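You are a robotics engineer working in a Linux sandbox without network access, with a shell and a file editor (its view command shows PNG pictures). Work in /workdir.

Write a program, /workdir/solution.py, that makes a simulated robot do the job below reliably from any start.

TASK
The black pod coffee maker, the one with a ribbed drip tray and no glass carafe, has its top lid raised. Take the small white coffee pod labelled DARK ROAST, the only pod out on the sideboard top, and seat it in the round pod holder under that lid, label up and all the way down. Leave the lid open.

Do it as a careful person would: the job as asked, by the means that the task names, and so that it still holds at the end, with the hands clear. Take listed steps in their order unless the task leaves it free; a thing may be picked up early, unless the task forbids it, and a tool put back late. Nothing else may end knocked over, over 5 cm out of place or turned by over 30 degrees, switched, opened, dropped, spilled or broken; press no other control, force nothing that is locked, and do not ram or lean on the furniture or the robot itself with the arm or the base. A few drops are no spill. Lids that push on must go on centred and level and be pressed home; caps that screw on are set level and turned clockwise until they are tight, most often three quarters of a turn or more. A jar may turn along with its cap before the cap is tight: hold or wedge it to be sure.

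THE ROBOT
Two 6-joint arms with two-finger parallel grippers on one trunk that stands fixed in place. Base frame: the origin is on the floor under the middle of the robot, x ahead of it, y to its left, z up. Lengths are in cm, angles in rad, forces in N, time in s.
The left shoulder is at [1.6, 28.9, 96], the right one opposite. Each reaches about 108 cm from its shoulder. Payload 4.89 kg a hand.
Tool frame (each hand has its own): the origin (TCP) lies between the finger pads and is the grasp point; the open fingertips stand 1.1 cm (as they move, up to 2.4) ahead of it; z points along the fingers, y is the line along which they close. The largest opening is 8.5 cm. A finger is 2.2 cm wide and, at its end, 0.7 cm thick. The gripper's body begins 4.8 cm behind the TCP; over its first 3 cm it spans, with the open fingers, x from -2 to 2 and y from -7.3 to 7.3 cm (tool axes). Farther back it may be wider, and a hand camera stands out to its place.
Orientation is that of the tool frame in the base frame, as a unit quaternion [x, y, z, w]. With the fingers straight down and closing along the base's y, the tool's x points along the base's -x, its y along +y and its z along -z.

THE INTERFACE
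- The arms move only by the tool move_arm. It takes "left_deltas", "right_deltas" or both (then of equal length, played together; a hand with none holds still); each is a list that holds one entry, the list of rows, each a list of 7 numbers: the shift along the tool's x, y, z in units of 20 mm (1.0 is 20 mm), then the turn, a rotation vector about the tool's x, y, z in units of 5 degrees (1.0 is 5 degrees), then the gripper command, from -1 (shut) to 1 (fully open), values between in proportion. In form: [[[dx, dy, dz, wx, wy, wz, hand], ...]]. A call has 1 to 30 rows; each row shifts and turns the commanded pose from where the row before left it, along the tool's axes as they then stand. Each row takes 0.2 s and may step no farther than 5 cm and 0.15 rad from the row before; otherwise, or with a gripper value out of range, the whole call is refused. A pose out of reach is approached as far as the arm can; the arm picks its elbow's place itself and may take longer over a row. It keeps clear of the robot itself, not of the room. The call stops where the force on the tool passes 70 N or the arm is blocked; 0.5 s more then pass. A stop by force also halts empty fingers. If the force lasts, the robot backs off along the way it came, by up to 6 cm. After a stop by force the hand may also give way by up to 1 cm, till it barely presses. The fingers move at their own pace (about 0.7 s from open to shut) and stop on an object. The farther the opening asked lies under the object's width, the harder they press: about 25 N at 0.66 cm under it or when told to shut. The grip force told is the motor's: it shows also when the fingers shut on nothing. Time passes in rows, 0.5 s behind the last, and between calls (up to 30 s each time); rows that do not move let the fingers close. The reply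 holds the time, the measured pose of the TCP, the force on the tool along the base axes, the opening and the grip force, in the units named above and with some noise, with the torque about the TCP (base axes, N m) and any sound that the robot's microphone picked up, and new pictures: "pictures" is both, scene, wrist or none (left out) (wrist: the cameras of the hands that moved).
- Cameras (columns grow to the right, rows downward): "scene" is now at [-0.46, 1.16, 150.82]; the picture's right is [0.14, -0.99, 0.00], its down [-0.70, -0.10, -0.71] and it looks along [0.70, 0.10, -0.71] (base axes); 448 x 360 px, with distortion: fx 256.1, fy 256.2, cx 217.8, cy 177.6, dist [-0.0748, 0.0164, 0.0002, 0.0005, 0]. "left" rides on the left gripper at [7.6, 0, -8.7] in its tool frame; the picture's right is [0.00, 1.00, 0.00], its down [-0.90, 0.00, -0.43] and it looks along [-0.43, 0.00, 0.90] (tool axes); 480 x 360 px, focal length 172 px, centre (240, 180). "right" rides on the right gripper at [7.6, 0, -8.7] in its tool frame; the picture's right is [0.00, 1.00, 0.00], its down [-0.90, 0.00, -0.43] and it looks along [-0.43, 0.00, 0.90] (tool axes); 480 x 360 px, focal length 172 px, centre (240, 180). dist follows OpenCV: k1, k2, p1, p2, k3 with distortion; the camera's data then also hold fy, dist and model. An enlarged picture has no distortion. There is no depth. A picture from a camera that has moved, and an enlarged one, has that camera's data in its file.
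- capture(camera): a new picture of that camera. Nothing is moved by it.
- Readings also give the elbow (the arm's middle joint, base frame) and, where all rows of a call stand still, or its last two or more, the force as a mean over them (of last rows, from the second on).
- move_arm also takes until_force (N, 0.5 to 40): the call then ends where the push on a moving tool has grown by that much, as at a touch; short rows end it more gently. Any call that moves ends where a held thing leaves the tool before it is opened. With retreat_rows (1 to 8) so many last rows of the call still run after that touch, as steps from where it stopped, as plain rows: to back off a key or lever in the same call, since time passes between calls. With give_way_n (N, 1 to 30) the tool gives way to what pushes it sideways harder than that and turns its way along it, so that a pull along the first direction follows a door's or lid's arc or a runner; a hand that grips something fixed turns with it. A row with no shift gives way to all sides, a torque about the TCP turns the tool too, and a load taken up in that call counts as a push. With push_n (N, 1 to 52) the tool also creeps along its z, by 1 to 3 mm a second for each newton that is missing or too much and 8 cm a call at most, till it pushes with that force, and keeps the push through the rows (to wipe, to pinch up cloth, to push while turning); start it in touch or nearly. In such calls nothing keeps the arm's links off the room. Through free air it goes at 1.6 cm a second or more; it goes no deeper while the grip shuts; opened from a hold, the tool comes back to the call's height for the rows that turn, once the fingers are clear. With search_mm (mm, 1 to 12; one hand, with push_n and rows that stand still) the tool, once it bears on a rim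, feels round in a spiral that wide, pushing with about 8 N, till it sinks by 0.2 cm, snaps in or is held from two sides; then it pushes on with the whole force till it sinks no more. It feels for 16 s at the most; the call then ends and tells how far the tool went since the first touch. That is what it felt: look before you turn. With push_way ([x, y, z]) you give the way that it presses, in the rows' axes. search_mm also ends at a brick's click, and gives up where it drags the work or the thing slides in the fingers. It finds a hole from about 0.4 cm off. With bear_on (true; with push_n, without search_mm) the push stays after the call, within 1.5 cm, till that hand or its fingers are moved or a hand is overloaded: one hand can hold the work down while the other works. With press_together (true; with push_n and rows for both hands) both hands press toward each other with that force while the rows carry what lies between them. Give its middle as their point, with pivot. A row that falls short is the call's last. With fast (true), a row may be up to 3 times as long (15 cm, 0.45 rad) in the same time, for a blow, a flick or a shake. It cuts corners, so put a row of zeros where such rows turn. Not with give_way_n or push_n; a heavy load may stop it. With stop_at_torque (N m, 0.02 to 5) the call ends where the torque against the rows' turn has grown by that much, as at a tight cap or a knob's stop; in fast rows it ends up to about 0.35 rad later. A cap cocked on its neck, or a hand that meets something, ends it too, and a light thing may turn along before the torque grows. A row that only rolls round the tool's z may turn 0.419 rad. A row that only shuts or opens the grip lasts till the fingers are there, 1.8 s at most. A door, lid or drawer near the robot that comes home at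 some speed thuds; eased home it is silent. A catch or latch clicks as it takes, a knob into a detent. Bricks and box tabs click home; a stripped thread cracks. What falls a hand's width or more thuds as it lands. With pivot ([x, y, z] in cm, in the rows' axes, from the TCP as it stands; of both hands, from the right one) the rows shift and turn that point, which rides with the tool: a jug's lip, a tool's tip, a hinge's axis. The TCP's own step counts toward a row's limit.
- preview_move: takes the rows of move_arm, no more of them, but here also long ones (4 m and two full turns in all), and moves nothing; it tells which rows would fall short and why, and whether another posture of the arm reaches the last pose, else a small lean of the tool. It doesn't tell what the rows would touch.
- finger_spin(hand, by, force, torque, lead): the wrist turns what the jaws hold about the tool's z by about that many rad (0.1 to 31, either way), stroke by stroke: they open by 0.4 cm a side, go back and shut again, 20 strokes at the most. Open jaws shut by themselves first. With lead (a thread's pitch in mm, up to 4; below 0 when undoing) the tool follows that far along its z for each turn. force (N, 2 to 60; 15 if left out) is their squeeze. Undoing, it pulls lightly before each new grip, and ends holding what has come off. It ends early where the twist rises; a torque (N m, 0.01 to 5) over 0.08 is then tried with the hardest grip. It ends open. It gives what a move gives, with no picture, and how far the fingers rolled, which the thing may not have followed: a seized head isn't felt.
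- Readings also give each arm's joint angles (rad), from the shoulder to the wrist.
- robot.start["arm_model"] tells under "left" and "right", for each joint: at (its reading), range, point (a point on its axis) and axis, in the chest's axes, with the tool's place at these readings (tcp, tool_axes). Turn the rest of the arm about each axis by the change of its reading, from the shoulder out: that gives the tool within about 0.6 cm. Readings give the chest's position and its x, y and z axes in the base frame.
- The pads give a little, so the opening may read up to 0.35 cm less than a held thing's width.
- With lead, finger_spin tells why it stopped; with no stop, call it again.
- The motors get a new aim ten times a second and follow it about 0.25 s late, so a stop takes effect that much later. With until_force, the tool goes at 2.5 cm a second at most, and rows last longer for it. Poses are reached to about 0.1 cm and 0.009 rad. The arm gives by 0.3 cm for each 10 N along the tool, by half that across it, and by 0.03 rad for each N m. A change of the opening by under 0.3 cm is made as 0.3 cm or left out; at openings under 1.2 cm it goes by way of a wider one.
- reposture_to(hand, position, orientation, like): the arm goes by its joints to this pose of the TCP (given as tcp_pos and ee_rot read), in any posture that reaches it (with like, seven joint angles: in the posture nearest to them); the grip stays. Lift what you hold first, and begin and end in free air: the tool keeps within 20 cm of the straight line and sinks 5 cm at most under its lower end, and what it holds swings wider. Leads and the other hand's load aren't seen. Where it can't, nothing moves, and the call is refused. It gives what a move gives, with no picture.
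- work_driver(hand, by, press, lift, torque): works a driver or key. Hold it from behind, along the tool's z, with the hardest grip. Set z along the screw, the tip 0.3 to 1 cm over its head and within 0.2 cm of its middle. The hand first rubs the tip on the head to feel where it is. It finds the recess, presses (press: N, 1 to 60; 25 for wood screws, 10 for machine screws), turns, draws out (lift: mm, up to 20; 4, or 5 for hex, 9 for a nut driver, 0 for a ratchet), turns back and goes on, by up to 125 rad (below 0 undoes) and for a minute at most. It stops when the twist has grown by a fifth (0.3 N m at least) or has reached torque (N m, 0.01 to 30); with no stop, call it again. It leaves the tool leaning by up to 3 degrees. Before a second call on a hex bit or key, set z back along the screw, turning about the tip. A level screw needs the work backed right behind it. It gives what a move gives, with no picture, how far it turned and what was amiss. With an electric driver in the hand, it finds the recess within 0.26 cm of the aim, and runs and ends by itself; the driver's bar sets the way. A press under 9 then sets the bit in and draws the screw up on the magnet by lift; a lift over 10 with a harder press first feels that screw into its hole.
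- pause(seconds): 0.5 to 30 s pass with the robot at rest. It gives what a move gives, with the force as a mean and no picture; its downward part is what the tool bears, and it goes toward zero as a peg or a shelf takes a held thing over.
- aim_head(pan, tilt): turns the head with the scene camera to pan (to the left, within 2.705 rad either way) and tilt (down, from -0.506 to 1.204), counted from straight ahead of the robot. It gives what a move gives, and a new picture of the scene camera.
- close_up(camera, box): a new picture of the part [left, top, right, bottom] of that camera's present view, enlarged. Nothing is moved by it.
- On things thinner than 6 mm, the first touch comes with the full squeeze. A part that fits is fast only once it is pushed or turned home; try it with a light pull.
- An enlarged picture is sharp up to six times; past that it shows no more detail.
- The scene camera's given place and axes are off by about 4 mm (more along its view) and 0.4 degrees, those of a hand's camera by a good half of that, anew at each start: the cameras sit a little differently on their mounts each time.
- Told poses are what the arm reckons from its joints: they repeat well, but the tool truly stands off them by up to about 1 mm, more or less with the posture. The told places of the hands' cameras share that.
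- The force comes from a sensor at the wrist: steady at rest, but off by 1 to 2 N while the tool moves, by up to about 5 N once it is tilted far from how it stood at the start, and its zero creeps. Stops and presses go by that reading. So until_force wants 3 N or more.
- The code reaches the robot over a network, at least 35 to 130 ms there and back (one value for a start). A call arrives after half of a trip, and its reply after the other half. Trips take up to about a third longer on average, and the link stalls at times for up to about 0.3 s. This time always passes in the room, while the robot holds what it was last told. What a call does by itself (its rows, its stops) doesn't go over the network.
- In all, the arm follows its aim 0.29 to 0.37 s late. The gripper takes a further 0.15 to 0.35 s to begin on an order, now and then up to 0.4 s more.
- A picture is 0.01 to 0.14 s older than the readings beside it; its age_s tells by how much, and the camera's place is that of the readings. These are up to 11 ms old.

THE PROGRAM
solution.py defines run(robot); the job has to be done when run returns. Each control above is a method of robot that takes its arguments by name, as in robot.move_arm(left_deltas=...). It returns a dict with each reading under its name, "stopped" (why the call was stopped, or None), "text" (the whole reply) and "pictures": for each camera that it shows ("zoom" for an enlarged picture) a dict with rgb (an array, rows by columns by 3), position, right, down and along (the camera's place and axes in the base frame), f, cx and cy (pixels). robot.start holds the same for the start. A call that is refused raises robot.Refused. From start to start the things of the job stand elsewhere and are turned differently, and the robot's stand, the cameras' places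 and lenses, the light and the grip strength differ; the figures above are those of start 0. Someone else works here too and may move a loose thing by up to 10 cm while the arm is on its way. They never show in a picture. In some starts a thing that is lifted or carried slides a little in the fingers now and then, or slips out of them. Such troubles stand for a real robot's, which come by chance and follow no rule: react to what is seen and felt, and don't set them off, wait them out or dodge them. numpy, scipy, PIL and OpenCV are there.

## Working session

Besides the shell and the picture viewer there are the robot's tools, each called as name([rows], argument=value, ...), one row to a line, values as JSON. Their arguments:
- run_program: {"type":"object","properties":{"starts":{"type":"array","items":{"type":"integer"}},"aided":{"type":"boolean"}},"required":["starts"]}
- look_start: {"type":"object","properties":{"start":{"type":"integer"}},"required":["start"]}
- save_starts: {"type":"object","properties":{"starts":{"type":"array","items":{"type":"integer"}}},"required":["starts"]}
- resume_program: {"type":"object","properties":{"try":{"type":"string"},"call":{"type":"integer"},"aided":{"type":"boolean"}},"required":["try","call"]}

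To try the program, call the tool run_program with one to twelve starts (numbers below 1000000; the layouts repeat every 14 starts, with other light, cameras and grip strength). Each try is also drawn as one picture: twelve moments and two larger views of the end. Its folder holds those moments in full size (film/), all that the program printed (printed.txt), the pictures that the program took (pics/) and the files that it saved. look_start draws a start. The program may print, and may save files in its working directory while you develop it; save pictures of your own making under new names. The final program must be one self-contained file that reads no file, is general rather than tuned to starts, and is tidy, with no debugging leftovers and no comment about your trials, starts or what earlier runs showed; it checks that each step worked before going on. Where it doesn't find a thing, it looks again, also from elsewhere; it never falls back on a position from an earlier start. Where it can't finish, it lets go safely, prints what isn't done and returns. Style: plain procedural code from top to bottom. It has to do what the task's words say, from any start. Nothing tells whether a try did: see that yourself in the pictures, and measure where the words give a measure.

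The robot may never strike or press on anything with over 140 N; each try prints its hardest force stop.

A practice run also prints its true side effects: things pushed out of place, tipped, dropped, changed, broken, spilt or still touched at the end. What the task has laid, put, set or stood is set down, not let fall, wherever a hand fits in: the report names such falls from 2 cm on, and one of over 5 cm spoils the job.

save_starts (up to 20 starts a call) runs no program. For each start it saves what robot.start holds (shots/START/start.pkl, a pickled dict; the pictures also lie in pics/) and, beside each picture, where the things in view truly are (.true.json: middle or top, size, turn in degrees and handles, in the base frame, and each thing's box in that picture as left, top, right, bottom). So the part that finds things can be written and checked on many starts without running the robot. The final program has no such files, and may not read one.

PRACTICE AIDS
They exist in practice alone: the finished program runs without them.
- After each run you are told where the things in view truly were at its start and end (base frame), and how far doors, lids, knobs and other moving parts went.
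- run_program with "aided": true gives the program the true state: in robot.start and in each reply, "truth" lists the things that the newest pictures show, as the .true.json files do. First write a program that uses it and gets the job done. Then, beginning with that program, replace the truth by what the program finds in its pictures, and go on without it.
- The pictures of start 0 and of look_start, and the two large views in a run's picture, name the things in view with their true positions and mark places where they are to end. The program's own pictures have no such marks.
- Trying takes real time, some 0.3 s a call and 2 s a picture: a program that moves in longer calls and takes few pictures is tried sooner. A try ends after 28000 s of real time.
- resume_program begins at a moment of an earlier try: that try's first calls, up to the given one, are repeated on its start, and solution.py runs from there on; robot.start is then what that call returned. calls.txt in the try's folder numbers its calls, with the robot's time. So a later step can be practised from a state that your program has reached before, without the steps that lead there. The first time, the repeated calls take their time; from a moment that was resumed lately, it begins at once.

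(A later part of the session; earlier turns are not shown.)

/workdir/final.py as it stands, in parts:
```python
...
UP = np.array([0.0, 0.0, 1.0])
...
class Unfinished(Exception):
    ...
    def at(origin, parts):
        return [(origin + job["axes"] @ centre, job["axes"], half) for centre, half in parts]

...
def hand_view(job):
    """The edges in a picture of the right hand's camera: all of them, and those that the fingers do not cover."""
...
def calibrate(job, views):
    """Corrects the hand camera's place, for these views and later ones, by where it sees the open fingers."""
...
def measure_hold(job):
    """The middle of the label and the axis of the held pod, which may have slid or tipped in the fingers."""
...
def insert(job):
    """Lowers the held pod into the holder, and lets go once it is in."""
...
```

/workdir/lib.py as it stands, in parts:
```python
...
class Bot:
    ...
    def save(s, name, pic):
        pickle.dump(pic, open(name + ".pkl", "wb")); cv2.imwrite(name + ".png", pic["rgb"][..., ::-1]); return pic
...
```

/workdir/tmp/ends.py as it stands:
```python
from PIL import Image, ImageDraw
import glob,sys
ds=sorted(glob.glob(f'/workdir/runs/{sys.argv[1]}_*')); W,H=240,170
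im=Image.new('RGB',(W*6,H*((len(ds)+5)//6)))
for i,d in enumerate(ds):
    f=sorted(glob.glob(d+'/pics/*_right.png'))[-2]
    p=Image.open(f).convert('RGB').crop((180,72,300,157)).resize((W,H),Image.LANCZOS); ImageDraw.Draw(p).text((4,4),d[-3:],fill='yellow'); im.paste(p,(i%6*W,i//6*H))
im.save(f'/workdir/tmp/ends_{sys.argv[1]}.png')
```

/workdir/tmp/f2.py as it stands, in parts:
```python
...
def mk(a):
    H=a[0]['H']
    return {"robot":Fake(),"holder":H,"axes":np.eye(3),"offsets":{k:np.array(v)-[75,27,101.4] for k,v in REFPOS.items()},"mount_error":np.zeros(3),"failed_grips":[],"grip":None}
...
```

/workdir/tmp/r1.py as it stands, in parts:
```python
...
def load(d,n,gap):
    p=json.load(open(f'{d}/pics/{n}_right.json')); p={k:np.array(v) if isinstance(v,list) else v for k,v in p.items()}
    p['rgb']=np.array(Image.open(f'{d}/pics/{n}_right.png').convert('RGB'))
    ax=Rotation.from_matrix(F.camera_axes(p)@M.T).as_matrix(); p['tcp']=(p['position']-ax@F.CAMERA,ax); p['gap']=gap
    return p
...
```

View /workdir/tmp/ends_030.png

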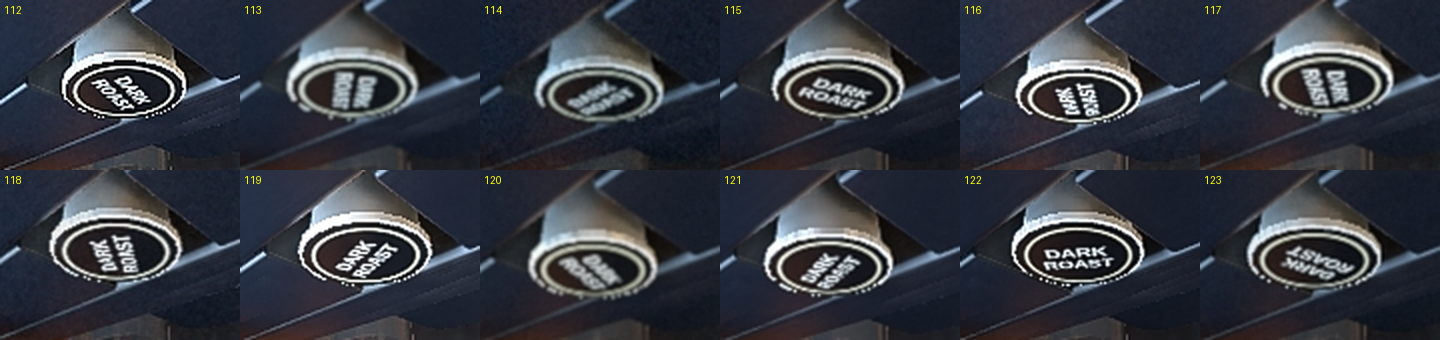

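View /workdir/tmp/retry.png

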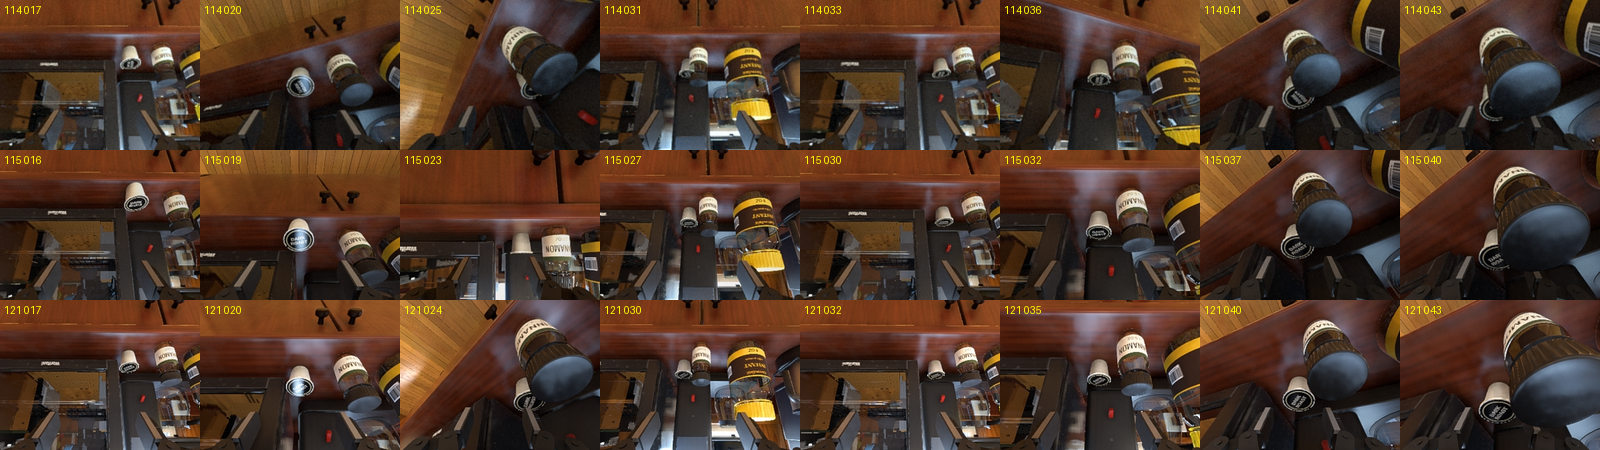

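run_program(starts=[124,125,128,132,133,135,137,142,146,147,149,151])

```text
start 124: the program ran to its end; ended at 70 s after 40 calls; force stops 0; side effects: none; picture: runs/031_start124/film.png
truly, at the start (base frame, cm): coffee pod middle [68.1, -35.0, 72.2], turned -44.0 degrees; coffee jar lid middle [70.5, -8.5, 86.6], turned -90.0 degrees; cup size dial middle [66.6, 34.0, 91.0], turned to 0.0 degrees (shut 0.0, open 100.0); spice jar cap middle [69.0, -20.0, 79.3], turned -90.0 degrees
truly, at the end (base frame, cm): coffee pod middle [75.1, 22.1, 99.4], turned 1.0 degrees; microwave start button middle [64.7, 54.4, 120.8], slid to -0.0 (shut 0.0, open 0.2); microwave stop button middle [64.7, 58.8, 120.8], slid to -0.0 (shut 0.0, open 0.2); microwave time dial middle [63.8, 56.6, 131.4], turned to 0.0 degrees (shut 0.0, open 330.0)
truly, parts that move: cup size dial turns from 0 (shut) to 100 (open) degrees: 0 at the start, 0 to 0 on the way, 0 at the end; microwave start button slides from 0 (shut) to 2 (open) mm: -0 at the start, -0 to -0 on the way, -0 at the end; microwave stop button slides from 0 (shut) to 2 (open) mm: -0 at the start, -0 to -0 on the way, -0 at the end; microwave time dial turns from 0 (shut) to 330 (open) degrees: 0 at the start, 0 to 0 on the way, 0 at the end; pod coffee maker lid turns from 0 (shut) to 100 (open) degrees: 100 at the start, 100 to 100 on the way, 100 at the end; brew button slides from 0 (shut) to 2 (open) mm: -0 at the start, -0 to -0 on the way, -0 at the end; filter basket slides from 0 (shut) to 115 (open) mm: 0 at the start, 0 to 0 on the way, 0 at the end; brew switch turns from 0 (shut) to 50 (open) degrees: -0 at the start, -0 to -0 on the way, -0 at the end
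The pod is seated in the holder, label up.

start 125: the program ran to its end; ended at 70 s after 41 calls; force stops 0; side effects: none; picture: runs/031_start125/film.png
truly, at the start (base frame, cm): coffee pod middle [73.0, -43.1, 72.2], turned 34.0 degrees
truly, at the end (base frame, cm): coffee pod middle [80.1, 22.1, 99.4], turned 79.0 degrees; microwave start button middle [69.7, 54.5, 120.8], slid to -0.0 (shut 0.0, open 0.2); microwave stop button middle [69.7, 58.9, 120.8], slid to -0.0 (shut 0.0, open 0.2); microwave time dial middle [68.8, 56.7, 131.4], turned to 0.0 degrees (shut 0.0, open 330.0)
truly, parts that move: microwave start button slides from 0 (shut) to 2 (open) mm: -0 at the start, -0 to -0 on the way, -0 at the end; microwave stop button slides from 0 (shut) to 2 (open) mm: -0 at the start, -0 to -0 on the way, -0 at the end; microwave time dial turns from 0 (shut) to 330 (open) degrees: 0 at the start, 0 to 0 on the way, 0 at the end; pod coffee maker lid turns from 0 (shut) to 100 (open) degrees: 100 at the start, 100 to 100 on the way, 100 at the end; cup size dial turns from 0 (shut) to 100 (open) degrees: 0 at the start, 0 to 0 on the way, 0 at the end; brew button slides from 0 (shut) to 2 (open) mm: -0 at the start, -0 to -0 on the way, -0 at the end; filter basket slides from 0 (shut) to 115 (open) mm: 0 at the start, 0 to 0 on the way, 0 at the end; toaster oven door turns from 0 (shut) to 88 (open) degrees: -0 at the start, -0 to -0 on the way, -0 at the end
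The pod is seated in the holder, label up.

start 128: the program ran to its end; ended at 96 s after 56 calls; force stops 0; side effects: none; picture: runs/031_start128/film.png
truly, at the start (base frame, cm): coffee pod middle [64.9, -22.7, 72.2], turned -169.0 degrees; coffee jar lid middle [65.5, -3.5, 86.6], turned -90.0 degrees; glass baking dish middle [79.0, -48.0, 103.0], turned -90.0 degrees; toaster oven door middle [66.7, -44.6, 86.9], turned to -0.0 degrees (shut 0.0, open 88.0); spice jar cap middle [64.0, -15.0, 79.3], turned -90.0 degrees; cup size dial middle [61.6, 39.0, 91.0], turned to 0.0 degrees (shut 0.0, open 100.0); microwave start button middle [59.7, 59.4, 120.8], slid to -0.0 (shut 0.0, open 0.2); filter basket middle [83.2, -2.8, 94.6], slid to 0.0 (shut 0.0, open 11.5)
truly, at the end (base frame, cm): coffee pod middle [70.2, 27.1, 99.4], turned -127.0 degrees; microwave start button middle [59.7, 59.4, 120.8], slid to -0.0 (shut 0.0, open 0.2); microwave time dial middle [58.8, 61.6, 131.4], turned to 0.0 degrees (shut 0.0, open 330.0); microwave stop button middle [59.7, 63.8, 120.8], slid to -0.0 (shut 0.0, open 0.2); cup size dial middle [61.6, 39.0, 91.0], turned to 0.0 degrees (shut 0.0, open 100.0)
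truly, parts that move: toaster oven door turns from 0 (shut) to 88 (open) degrees: -0 at the start, -0 to -0 on the way, -0 at the end; cup size dial turns from 0 (shut) to 100 (open) degrees: 0 at the start, 0 to 0 on the way, 0 at the end; microwave start button slides from 0 (shut) to 2 (open) mm: -0 at the start, -0 to -0 on the way, -0 at the end; filter basket slides from 0 (shut) to 115 (open) mm: 0 at the start, 0 to 0 on the way, 0 at the end; microwave stop button slides from 0 (shut) to 2 (open) mm: -0 at the start, -0 to -0 on the way, -0 at the end; microwave time dial turns from 0 (shut) to 330 (open) degrees: 0 at the start, 0 to 0 on the way, 0 at the end; pod coffee maker lid turns from 0 (shut) to 100 (open) degrees: 100 at the start, 100 to 100 on the way, 100 at the end; brew button slides from 0 (shut) to 2 (open) mm: -0 at the start, -0 to -0 on the way, -0 at the end
The pod is seated in the holder, label up.

start 132: the program ran to its end; ended at 104 s after 56 calls; force stops 0; side effects: none; picture: runs/031_start132/film.png
truly, at the start (base frame, cm): coffee pod middle [70.9, -21.6, 72.2], turned -171.0 degrees; microwave start button middle [64.7, 59.5, 120.8], slid to -0.0 (shut 0.0, open 0.2)
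truly, at the end (base frame, cm): coffee pod middle [75.3, 27.2, 99.4], turned -142.0 degrees; microwave start button middle [64.7, 59.5, 120.8], slid to -0.0 (shut 0.0, open 0.2); microwave time dial middle [63.8, 61.7, 131.4], turned to 0.0 degrees (shut 0.0, open 330.0); microwave stop button middle [64.7, 63.9, 120.8], slid to -0.0 (shut 0.0, open 0.2)
truly, parts that move: microwave start button slides from 0 (shut) to 2 (open) mm: -0 at the start, -0 to -0 on the way, -0 at the end; microwave time dial turns from 0 (shut) to 330 (open) degrees: 0 at the start, 0 to 0 on the way, 0 at the end; microwave stop button slides from 0 (shut) to 2 (open) mm: -0 at the start, -0 to -0 on the way, -0 at the end; pod coffee maker lid turns from 0 (shut) to 100 (open) degrees: 100 at the start, 100 to 100 on the way, 100 at the end; cup size dial turns from 0 (shut) to 100 (open) degrees: 0 at the start, 0 to 0 on the way, 0 at the end; brew button slides from 0 (shut) to 2 (open) mm: -0 at the start, -0 to -0 on the way, -0 at the end; filter basket slides from 0 (shut) to 115 (open) mm: 0 at the start, 0 to 0 on the way, 0 at the end; brew switch turns from 0 (shut) to 50 (open) degrees: -0 at the start, -0 to -0 on the way, -0 at the end
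The pod is seated in the holder, label up.

start 133: the program ran to its end; ended at 100 s after 55 calls; force stops 0; side effects: none; picture: runs/031_start133/film.png
truly, at the start (base frame, cm): coffee pod middle [70.5, -28.4, 72.2], turned 165.0 degrees; microwave start button middle [64.7, 54.5, 120.8], slid to -0.0 (shut 0.0, open 0.2); cup size dial middle [66.6, 34.0, 91.0], turned to 0.0 degrees (shut 0.0, open 100.0)
truly, at the end (base frame, cm): coffee pod middle [75.1, 22.1, 99.4], turned -162.0 degrees; microwave start button middle [64.7, 54.5, 120.8], slid to -0.0 (shut 0.0, open 0.2); microwave stop button middle [64.7, 58.9, 120.8], slid to -0.0 (shut 0.0, open 0.2); microwave time dial middle [63.8, 56.7, 131.4], turned to 0.0 degrees (shut 0.0, open 330.0)
truly, parts that move: microwave start button slides from 0 (shut) to 2 (open) mm: -0 at the start, -0 to -0 on the way, -0 at the end; cup size dial turns from 0 (shut) to 100 (open) degrees: 0 at the start, 0 to 0 on the way, 0 at the end; microwave stop button slides from 0 (shut) to 2 (open) mm: -0 at the start, -0 to -0 on the way, -0 at the end; microwave time dial turns from 0 (shut) to 330 (open) degrees: 0 at the start, 0 to 0 on the way, 0 at the end; pod coffee maker lid turns from 0 (shut) to 100 (open) degrees: 100 at the start, 100 to 100 on the way, 100 at the end; brew button slides from 0 (shut) to 2 (open) mm: -0 at the start, -0 to -0 on the way, -0 at the end; filter basket slides from 0 (shut) to 115 (open) mm: 0 at the start, 0 to 0 on the way, 0 at the end; brew switch turns from 0 (shut) to 50 (open) degrees: -0 at the start, -0 to -0 on the way, -0 at the end
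The pod is seated in the holder, label up.

start 135: the program ran to its end; ended at 103 s after 57 calls; force stops 0; side effects: none; picture: runs/031_start135/film.png
truly, at the start (base frame, cm): coffee pod middle [71.7, -23.4, 72.2], turned 132.0 degrees; cup size dial middle [66.6, 39.0, 91.0], turned to 0.0 degrees (shut 0.0, open 100.0)
truly, at the end (base frame, cm): coffee pod middle [75.1, 27.0, 99.4], turned -145.0 degrees; microwave start button middle [64.7, 59.5, 120.8], slid to -0.0 (shut 0.0, open 0.2); microwave time dial middle [63.8, 61.7, 131.4], turned to 0.0 degrees (shut 0.0, open 330.0); microwave stop button middle [64.7, 63.9, 120.8], slid to -0.0 (shut 0.0, open 0.2)
truly, parts that move: cup size dial turns from 0 (shut) to 100 (open) degrees: 0 at the start, 0 to 0 on the way, 0 at the end; microwave start button slides from 0 (shut) to 2 (open) mm: -0 at the start, -0 to -0 on the way, -0 at the end; microwave time dial turns from 0 (shut) to 330 (open) degrees: 0 at the start, 0 to 0 on the way, 0 at the end; microwave stop button slides from 0 (shut) to 2 (open) mm: -0 at the start, -0 to -0 on the way, -0 at the end; pod coffee maker lid turns from 0 (shut) to 100 (open) degrees: 100 at the start, 100 to 100 on the way, 100 at the end; brew button slides from 0 (shut) to 2 (open) mm: -0 at the start, -0 to -0 on the way, -0 at the end; filter basket slides from 0 (shut) to 115 (open) mm: 0 at the start, 0 to 0 on the way, 0 at the end; brew switch turns from 0 (shut) to 50 (open) degrees: -0 at the start, -0 to -0 on the way, -0 at the end
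The pod is seated in the holder, label up.

start 137: the program ran to its end; ended at 100 s after 58 calls; force stops 0; side effects: none; picture: runs/031_start137/film.png
truly, at the start (base frame, cm): coffee pod middle [72.9, -22.0, 72.2], turned -171.0 degrees; microwave start button middle [64.7, 59.5, 120.8], slid to -0.0 (shut 0.0, open 0.2); cup size dial middle [66.6, 39.0, 91.0], turned to 0.0 degrees (shut 0.0, open 100.0); microwave time dial middle [63.8, 61.7, 131.4], turned to 0.0 degrees (shut 0.0, open 330.0); microwave stop button middle [64.7, 63.9, 120.8], slid to -0.0 (shut 0.0, open 0.2); pod coffee maker lid middle [91.5, 27.0, 112.9], turned to 100.0 degrees (shut 0.0, open 100.0); brew button middle [67.5, 39.0, 83.0], slid to -0.0 (shut 0.0, open 0.2); frother lid middle [72.0, 12.5, 86.6], turned -90.0 degrees; pod coffee maker middle [81.5, 31.5, 85.7], turned -90.0 degrees
truly, at the end (base frame, cm): coffee pod middle [75.2, 27.2, 99.4], turned -83.0 degrees; microwave start button middle [64.7, 59.5, 120.8], slid to -0.0 (shut 0.0, open 0.2); microwave time dial middle [63.8, 61.7, 131.4], turned to 0.0 degrees (shut 0.0, open 330.0); microwave stop button middle [64.7, 63.9, 120.8], slid to -0.0 (shut 0.0, open 0.2)
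truly, parts that move: microwave start button slides from 0 (shut) to 2 (open) mm: -0 at the start, -0 to -0 on the way, -0 at the end; cup size dial turns from 0 (shut) to 100 (open) degrees: 0 at the start, 0 to 0 on the way, 0 at the end; microwave time dial turns from 0 (shut) to 330 (open) degrees: 0 at the start, 0 to 0 on the way, 0 at the end; microwave stop button slides from 0 (shut) to 2 (open) mm: -0 at the start, -0 to -0 on the way, -0 at the end; pod coffee maker lid turns from 0 (shut) to 100 (open) degrees: 100 at the start, 100 to 100 on the way, 100 at the end; brew button slides from 0 (shut) to 2 (open) mm: -0 at the start, -0 to -0 on the way, -0 at the end; filter basket slides from 0 (shut) to 115 (open) mm: 0 at the start, 0 to 0 on the way, 0 at the end; brew switch turns from 0 (shut) to 50 (open) degrees: -0 at the start, -0 to -0 on the way, -0 at the end
The pod is seated in the holder, label up.

start 142: the program ran to its end; ended at 126 s after 69 calls; force stops 0; side effects: none; picture: runs/031_start142/film.png
truly, at the start (base frame, cm): coffee pod middle [64.9, -22.7, 72.2], turned -169.0 degrees; cup size dial middle [61.6, 39.0, 91.0], turned to 0.0 degrees (shut 0.0, open 100.0); frother lid middle [67.0, 12.5, 86.6], turned -90.0 degrees; microwave start button middle [59.7, 59.5, 120.8], slid to -0.0 (shut 0.0, open 0.2); pod coffee maker lid middle [86.5, 27.0, 112.9], turned to 100.0 degrees (shut 0.0, open 100.0)
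truly, at the end (base frame, cm): coffee pod middle [69.9, 26.7, 99.4], turned -164.0 degrees; microwave start button middle [59.7, 59.5, 120.8], slid to -0.0 (shut 0.0, open 0.2); microwave time dial middle [58.8, 61.7, 131.4], turned to 0.0 degrees (shut 0.0, open 330.0); microwave stop button middle [59.7, 63.9, 120.8], slid to -0.0 (shut 0.0, open 0.2); cup size dial middle [61.6, 39.0, 91.0], turned to 0.0 degrees (shut 0.0, open 100.0)
truly, parts that move: cup size dial turns from 0 (shut) to 100 (open) degrees: 0 at the start, 0 to 0 on the way, 0 at the end; microwave start button slides from 0 (shut) to 2 (open) mm: -0 at the start, -0 to -0 on the way, -0 at the end; pod coffee maker lid turns from 0 (shut) to 100 (open) degrees: 100 at the start, 100 to 100 on the way, 100 at the end; microwave time dial turns from 0 (shut) to 330 (open) degrees: 0 at the start, 0 to 0 on the way, 0 at the end; microwave stop button slides from 0 (shut) to 2 (open) mm: -0 at the start, -0 to -0 on the way, -0 at the end; brew button slides from 0 (shut) to 2 (open) mm: -0 at the start, -0 to -0 on the way, -0 at the end; filter basket slides from 0 (shut) to 115 (open) mm: 0 at the start, 0 to 0 on the way, 0 at the end; brew switch turns from 0 (shut) to 50 (open) degrees: -0 at the start, -0 to -0 on the way, -0 at the end
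Trying again: the pod is no longer where it was seen.
The pod is seated in the holder, label up.

start 146: the program ran to its end; ended at 101 s after 56 calls; force stops 0; side effects: none; picture: runs/031_start146/film.png
truly, at the start (base frame, cm): coffee pod middle [70.9, -21.6, 72.2], turned -171.0 degrees; microwave start button middle [64.7, 59.4, 120.8], slid to -0.0 (shut 0.0, open 0.2); microwave time dial middle [63.8, 61.6, 131.4], turned to 0.0 degrees (shut 0.0, open 330.0); cup size dial middle [66.6, 39.0, 91.0], turned to 0.0 degrees (shut 0.0, open 100.0); microwave stop button middle [64.7, 63.8, 120.8], slid to -0.0 (shut 0.0, open 0.2); pod coffee maker lid middle [91.5, 27.0, 112.9], turned to 100.0 degrees (shut 0.0, open 100.0)
truly, at the end (base frame, cm): coffee pod middle [75.0, 27.1, 99.4], turned -127.0 degrees; microwave start button middle [64.7, 59.4, 120.8], slid to -0.0 (shut 0.0, open 0.2); microwave time dial middle [63.8, 61.6, 131.4], turned to 0.0 degrees (shut 0.0, open 330.0); microwave stop button middle [64.7, 63.8, 120.8], slid to -0.0 (shut 0.0, open 0.2)
truly, parts that move: microwave start button slides from 0 (shut) to 2 (open) mm: -0 at the start, -0 to -0 on the way, -0 at the end; microwave time dial turns from 0 (shut) to 330 (open) degrees: 0 at the start, 0 to 0 on the way, 0 at the end; cup size dial turns from 0 (shut) to 100 (open) degrees: 0 at the start, 0 to 0 on the way, 0 at the end; microwave stop button slides from 0 (shut) to 2 (open) mm: -0 at the start, -0 to -0 on the way, -0 at the end; pod coffee maker lid turns from 0 (shut) to 100 (open) degrees: 100 at the start, 100 to 100 on the way, 100 at the end; brew button slides from 0 (shut) to 2 (open) mm: -0 at the start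, -0 to -0 on the way, -0 at the end; filter basket slides from 0 (shut) to 115 (open) mm: 0 at the start, 0 to 0 on the way, 0 at the end; brew switch turns from 0 (shut) to 50 (open) degrees: -0 at the start, -0 to -0 on the way, -0 at the end
The pod is seated in the holder, label up.

start 147: the program ran to its end; ended at 100 s after 55 calls; force stops 0; side effects: none; picture: runs/031_start147/film.png
truly, at the start (base frame, cm): coffee pod middle [70.5, -28.4, 72.2], turned 165.0 degrees; coffee jar lid middle [70.5, -8.5, 86.6], turned -90.0 degrees
truly, at the end (base frame, cm): coffee pod middle [75.1, 22.1, 99.4], turned -144.0 degrees; microwave start button middle [64.7, 54.4, 120.8], slid to -0.0 (shut 0.0, open 0.2); microwave stop button middle [64.7, 58.8, 120.8], slid to -0.0 (shut 0.0, open 0.2); microwave time dial middle [63.8, 56.6, 131.4], turned to 0.0 degrees (shut 0.0, open 330.0)
truly, parts that move: microwave start button slides from 0 (shut) to 2 (open) mm: -0 at the start, -0 to -0 on the way, -0 at the end; microwave stop button slides from 0 (shut) to 2 (open) mm: -0 at the start, -0 to -0 on the way, -0 at the end; microwave time dial turns from 0 (shut) to 330 (open) degrees: 0 at the start, 0 to 0 on the way, 0 at the end; pod coffee maker lid turns from 0 (shut) to 100 (open) degrees: 100 at the start, 100 to 100 on the way, 100 at the end; cup size dial turns from 0 (shut) to 100 (open) degrees: 0 at the start, 0 to 0 on the way, 0 at the end; brew button slides from 0 (shut) to 2 (open) mm: -0 at the start, -0 to -0 on the way, -0 at the end; filter basket slides from 0 (shut) to 115 (open) mm: 0 at the start, 0 to 0 on the way, 0 at the end; brew switch turns from 0 (shut) to 50 (open) degrees: -0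 at the start, -0 to -0 on the way, -0 at the end
The pod is seated in the holder, label up.

start 149: the program ran to its end; ended at 105 s after 58 calls; force stops 0; side effects: none; picture: runs/031_start149/film.png
truly, at the start (base frame, cm): coffee pod middle [71.7, -23.4, 72.2], turned 132.0 degrees; cup size dial middle [66.6, 39.0, 91.0], turned to 0.0 degrees (shut 0.0, open 100.0); frother lid middle [72.0, 12.5, 86.6], turned -90.0 degrees; pod coffee maker lid middle [91.5, 27.0, 112.9], turned to 100.0 degrees (shut 0.0, open 100.0); microwave start button middle [64.7, 59.4, 120.8], slid to -0.0 (shut 0.0, open 0.2); coffee jar lid middle [70.5, -3.5, 86.6], turned -90.0 degrees; brew button middle [67.6, 39.0, 83.0], slid to -0.0 (shut 0.0, open 0.2); microwave time dial middle [63.8, 61.6, 131.4], turned to 0.0 degrees (shut 0.0, open 330.0)
truly, at the end (base frame, cm): coffee pod middle [75.2, 27.3, 99.4], turned -144.0 degrees; microwave start button middle [64.7, 59.4, 120.8], slid to -0.0 (shut 0.0, open 0.2); microwave time dial middle [63.8, 61.6, 131.4], turned to 0.0 degrees (shut 0.0, open 330.0); microwave stop button middle [64.7, 63.8, 120.8], slid to -0.0 (shut 0.0, open 0.2)
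truly, parts that move: cup size dial turns from 0 (shut) to 100 (open) degrees: 0 at the start, 0 to 0 on the way, 0 at the end; pod coffee maker lid turns from 0 (shut) to 100 (open) degrees: 100 at the start, 100 to 100 on the way, 100 at the end; microwave start button slides from 0 (shut) to 2 (open) mm: -0 at the start, -0 to -0 on the way, -0 at the end; brew button slides from 0 (shut) to 2 (open) mm: -0 at the start, -0 to -0 on the way, -0 at the end; microwave time dial turns from 0 (shut) to 330 (open) degrees: 0 at the start, 0 to 0 on the way, 0 at the end; microwave stop button slides from 0 (shut) to 2 (open) mm: -0 at the start, -0 to -0 on the way, -0 at the end; filter basket slides from 0 (shut) to 115 (open) mm: 0 at the start, 0 to 0 on the way, 0 at the end; brew switch turns from 0 (shut) to 50 (open) degrees: -0 at the start, -0 to -0 on the way, -0 at the end
The pod is seated in the holder, label up.

start 151: the program ran to its end; ended at 102 s after 58 calls; force stops 0; side effects: none; picture: runs/031_start151/film.png
truly, at the start (base frame, cm): coffee pod middle [72.9, -22.0, 72.2], turned -171.0 degrees; coffee jar lid middle [70.5, -3.5, 86.6], turned -90.0 degrees; spice jar cap middle [69.0, -15.0, 79.3], turned -90.0 degrees; toaster oven door middle [71.7, -44.6, 86.9], turned to -0.0 degrees (shut 0.0, open 88.0); glass baking dish middle [84.0, -48.0, 103.0], turned -90.0 degrees
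truly, at the end (base frame, cm): coffee pod middle [75.1, 27.0, 99.4], turned -79.0 degrees; microwave start button middle [64.7, 59.4, 120.8], slid to -0.0 (shut 0.0, open 0.2); microwave time dial middle [63.8, 61.6, 131.4], turned to 0.0 degrees (shut 0.0, open 330.0); microwave stop button middle [64.7, 63.8, 120.8], slid to -0.0 (shut 0.0, open 0.2)
truly, parts that move: toaster oven door turns from 0 (shut) to 88 (open) degrees: -0 at the start, -0 to -0 on the way, -0 at the end; microwave start button slides from 0 (shut) to 2 (open) mm: -0 at the start, -0 to -0 on the way, -0 at the end; microwave time dial turns from 0 (shut) to 330 (open) degrees: 0 at the start, 0 to 0 on the way, 0 at the end; microwave stop button slides from 0 (shut) to 2 (open) mm: -0 at the start, -0 to -0 on the way, -0 at the end; pod coffee maker lid turns from 0 (shut) to 100 (open) degrees: 100 at the start, 100 to 100 on the way, 100 at the end; cup size dial turns from 0 (shut) to 100 (open) degrees: 0 at the start, 0 to 0 on the way, 0 at the end; brew button slides from 0 (shut) to 2 (open) mm: -0 at the start, -0 to -0 on the way, -0 at the end; filter basket slides from 0 (shut) to 115 (open) mm: 0 at the start, 0 to 0 on the way, 0 at the end
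The pod is seated in the holder, label up.
```

```bash
cd /workdir && python3 tmp/ends.py 031 && python3 - <<'E'
from PIL import Image, ImageDraw
import glob
e=Image.open('/workdir/tmp/ends_031.png'); W,H=180,135
im=Image.new('RGB',(1440,e.height+H)); im.paste(e,(0,0))
for i,f in enumerate(sorted(glob.glob('/workdir/runs/031_start142/pics/*_right.png'))[4:12]):
    p=Image.open(f).convert('RGB').crop((80,30,400,270)).resize((W,H),Image.LANCZOS); ImageDraw.Draw(p).text((4,4),'142 '+f[-13:-10],fill='yellow'); im.paste(p,(i*W,e.height))
im.save('/workdir/tmp/ends_031b.png')
E
cat > tmp/r5.py <<'E'
import sys,glob; sys.path.insert(0,'/workdir'); sys.path.insert(0,'/workdir/tmp')
import numpy as np, final as F
from f2 import mk, at
from r1 import load
HOLE={0:(80,32),1:(75,22),2:(70,27),3:(75,27),4:(70,27),5:(75,22),6:(75,27),7:(75,22),8:(75,32),9:(75,27),10:(70,27),11:(75,27),12:(75,22),13:(80,22)}
out=[]
for d in sorted(glob.glob('runs/03[01]_*')):
    s=int(d.split('start')[1]); ns=[f[-13:-10] for f in sorted(glob.glob(d+'/pics/*_right.png'))]
    job=mk([{'H':np.array([*HOLE[s%14],101.4])}]); v=[]
    for n in ns[1:3]: at(job,load(d,n,8.5)); v.append(F.hand_view(job))
    F.calibrate(job,v); p=load(d,ns[-3],5.0); at(job,p)
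    l=np.radians(57); job['grip']={'hold':np.array([-.9*np.sin(l),0,1.9-2.2*np.cos(l)])+.1*F.UP@p['tcp'][1]}
    top,_=F.measure_hold(job); out.append((s,round(float(top[2]-(p['tcp'][0]+p['tcp'][1]@job['grip']['hold'])[2]),1)))
print(out)
E
python3 tmp/r5.py; cmp final.py solution.py && md5sum solution.py; awk 'length>120' solution.py | wc -l; grep -n "#" solution.py | grep -v -- "-----" | cut -c1-150
```

```text
[(112, 0.1), (113, -0.0), (114, 0.1), (115, 0.2), (116, 0.1), (117, -0.0), (118, -0.1), (119, 0.1), (120, 0.0), (121, 0.1), (122, -0.3), (123, 0.0), (124, -0.5), (125, 0.1), (128, -0.9), (132, 0.2), (133, -0.7), (135, 0.1), (137, 0.1), (142, -0.0), (146, -1.1), (147, 0.0), (149, 0.1), (151, 0.1)]
5ee8d14260930b6f08e040b70bcbac75  solution.py
0
14:OPEN = 8.5                                  # widest gap of the fingers
15:HOLDING = 4.4                               # least gap with the pod between the fingers
16:CAMERA = np.array([7.6, 0.0, -8.7])         # in the tool frame
17:SHOULDER = np.array([6.0, -42.0, 96.0])     # where the right arm's plane turns
20:HEAD_POSES = [(0.0, 0.72), (-0.15, 0.78), (0.15, 0.66), (-0.35, 0.72), (0.35, 0.72)]    # pan and tilt, in rad
23:DECK_HEIGHT = 31.4                          # of the holder's rim over the machine's foot
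24:SEAT_HEADING, SEAT_LEAN = 45.0, 57.0        # the fingers go into two corners of the square holder
25:SHARP, SOFT = 0.8, 2.0                      # blur of the edges, in pixels
132:# The pod, about the middle of its label, x toward the camera.
140:# The open fingers, in the tool frame.
144:# The pod machine, about the middle of its holder's rim, x toward its back: from afar, from close by, and its bulk.
149:    outline((-5.5, 5.5), (-5.5, 5.5), -28.8, 1, 1.2),                                           # drip tray
150:    *[stroke([[1.4 * i, -4.7, -28.8], [1.4 * i, 4.7, -28.8]], 0, 2.5) for i in range(-3, 4)],   # its ribs
151:    outline(-7, (10.35, 13.65), (-5.25, -3.75), 0, 1.0)])                                       # display
161:# The sideboard, about a point of its front edge.
166:# What the hand has to steer round: edges, the least score that counts as seen, and bulk. The origin lies on the
167:# sideboard, at the front left corner or, for a jar, in the middle.
790:    for score, least in ((bright, 0.42), (shaded, 0.33)):     # in shade, it may be darker than what lies behind it
941:           "holder": None, "axes": np.eye(3),   # the machine's frame
942:           "offsets": {},                       # the other things' places in that frame
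943:           "pod": None,                         # where the label of the standing pod is thought to be
944:           "grip": None,                        # how the pod is held, while it is
```

View /workdir/tmp/ends_031b.png

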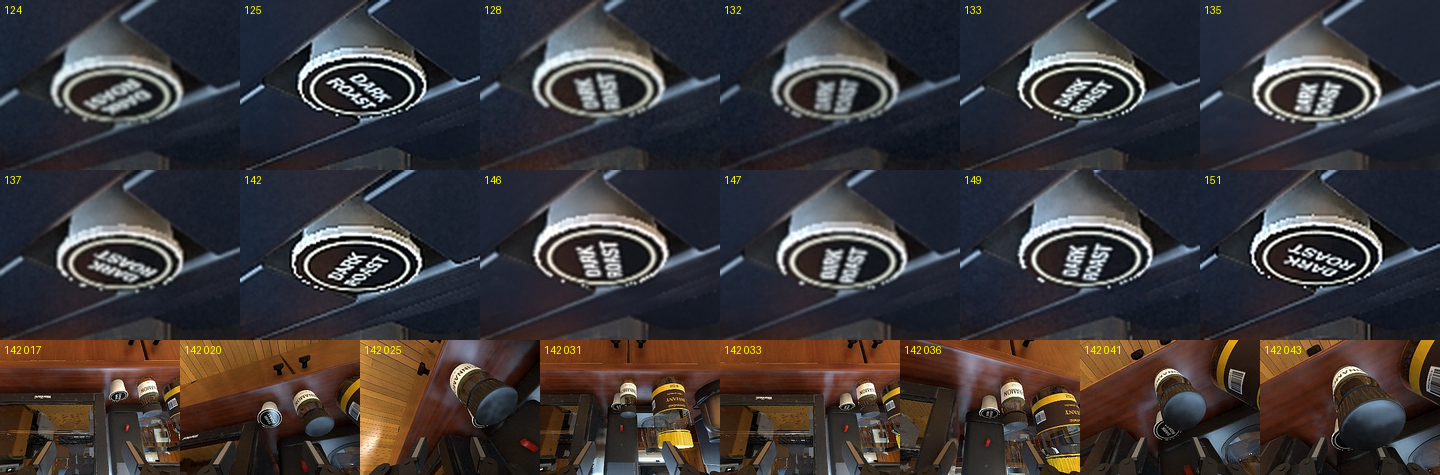

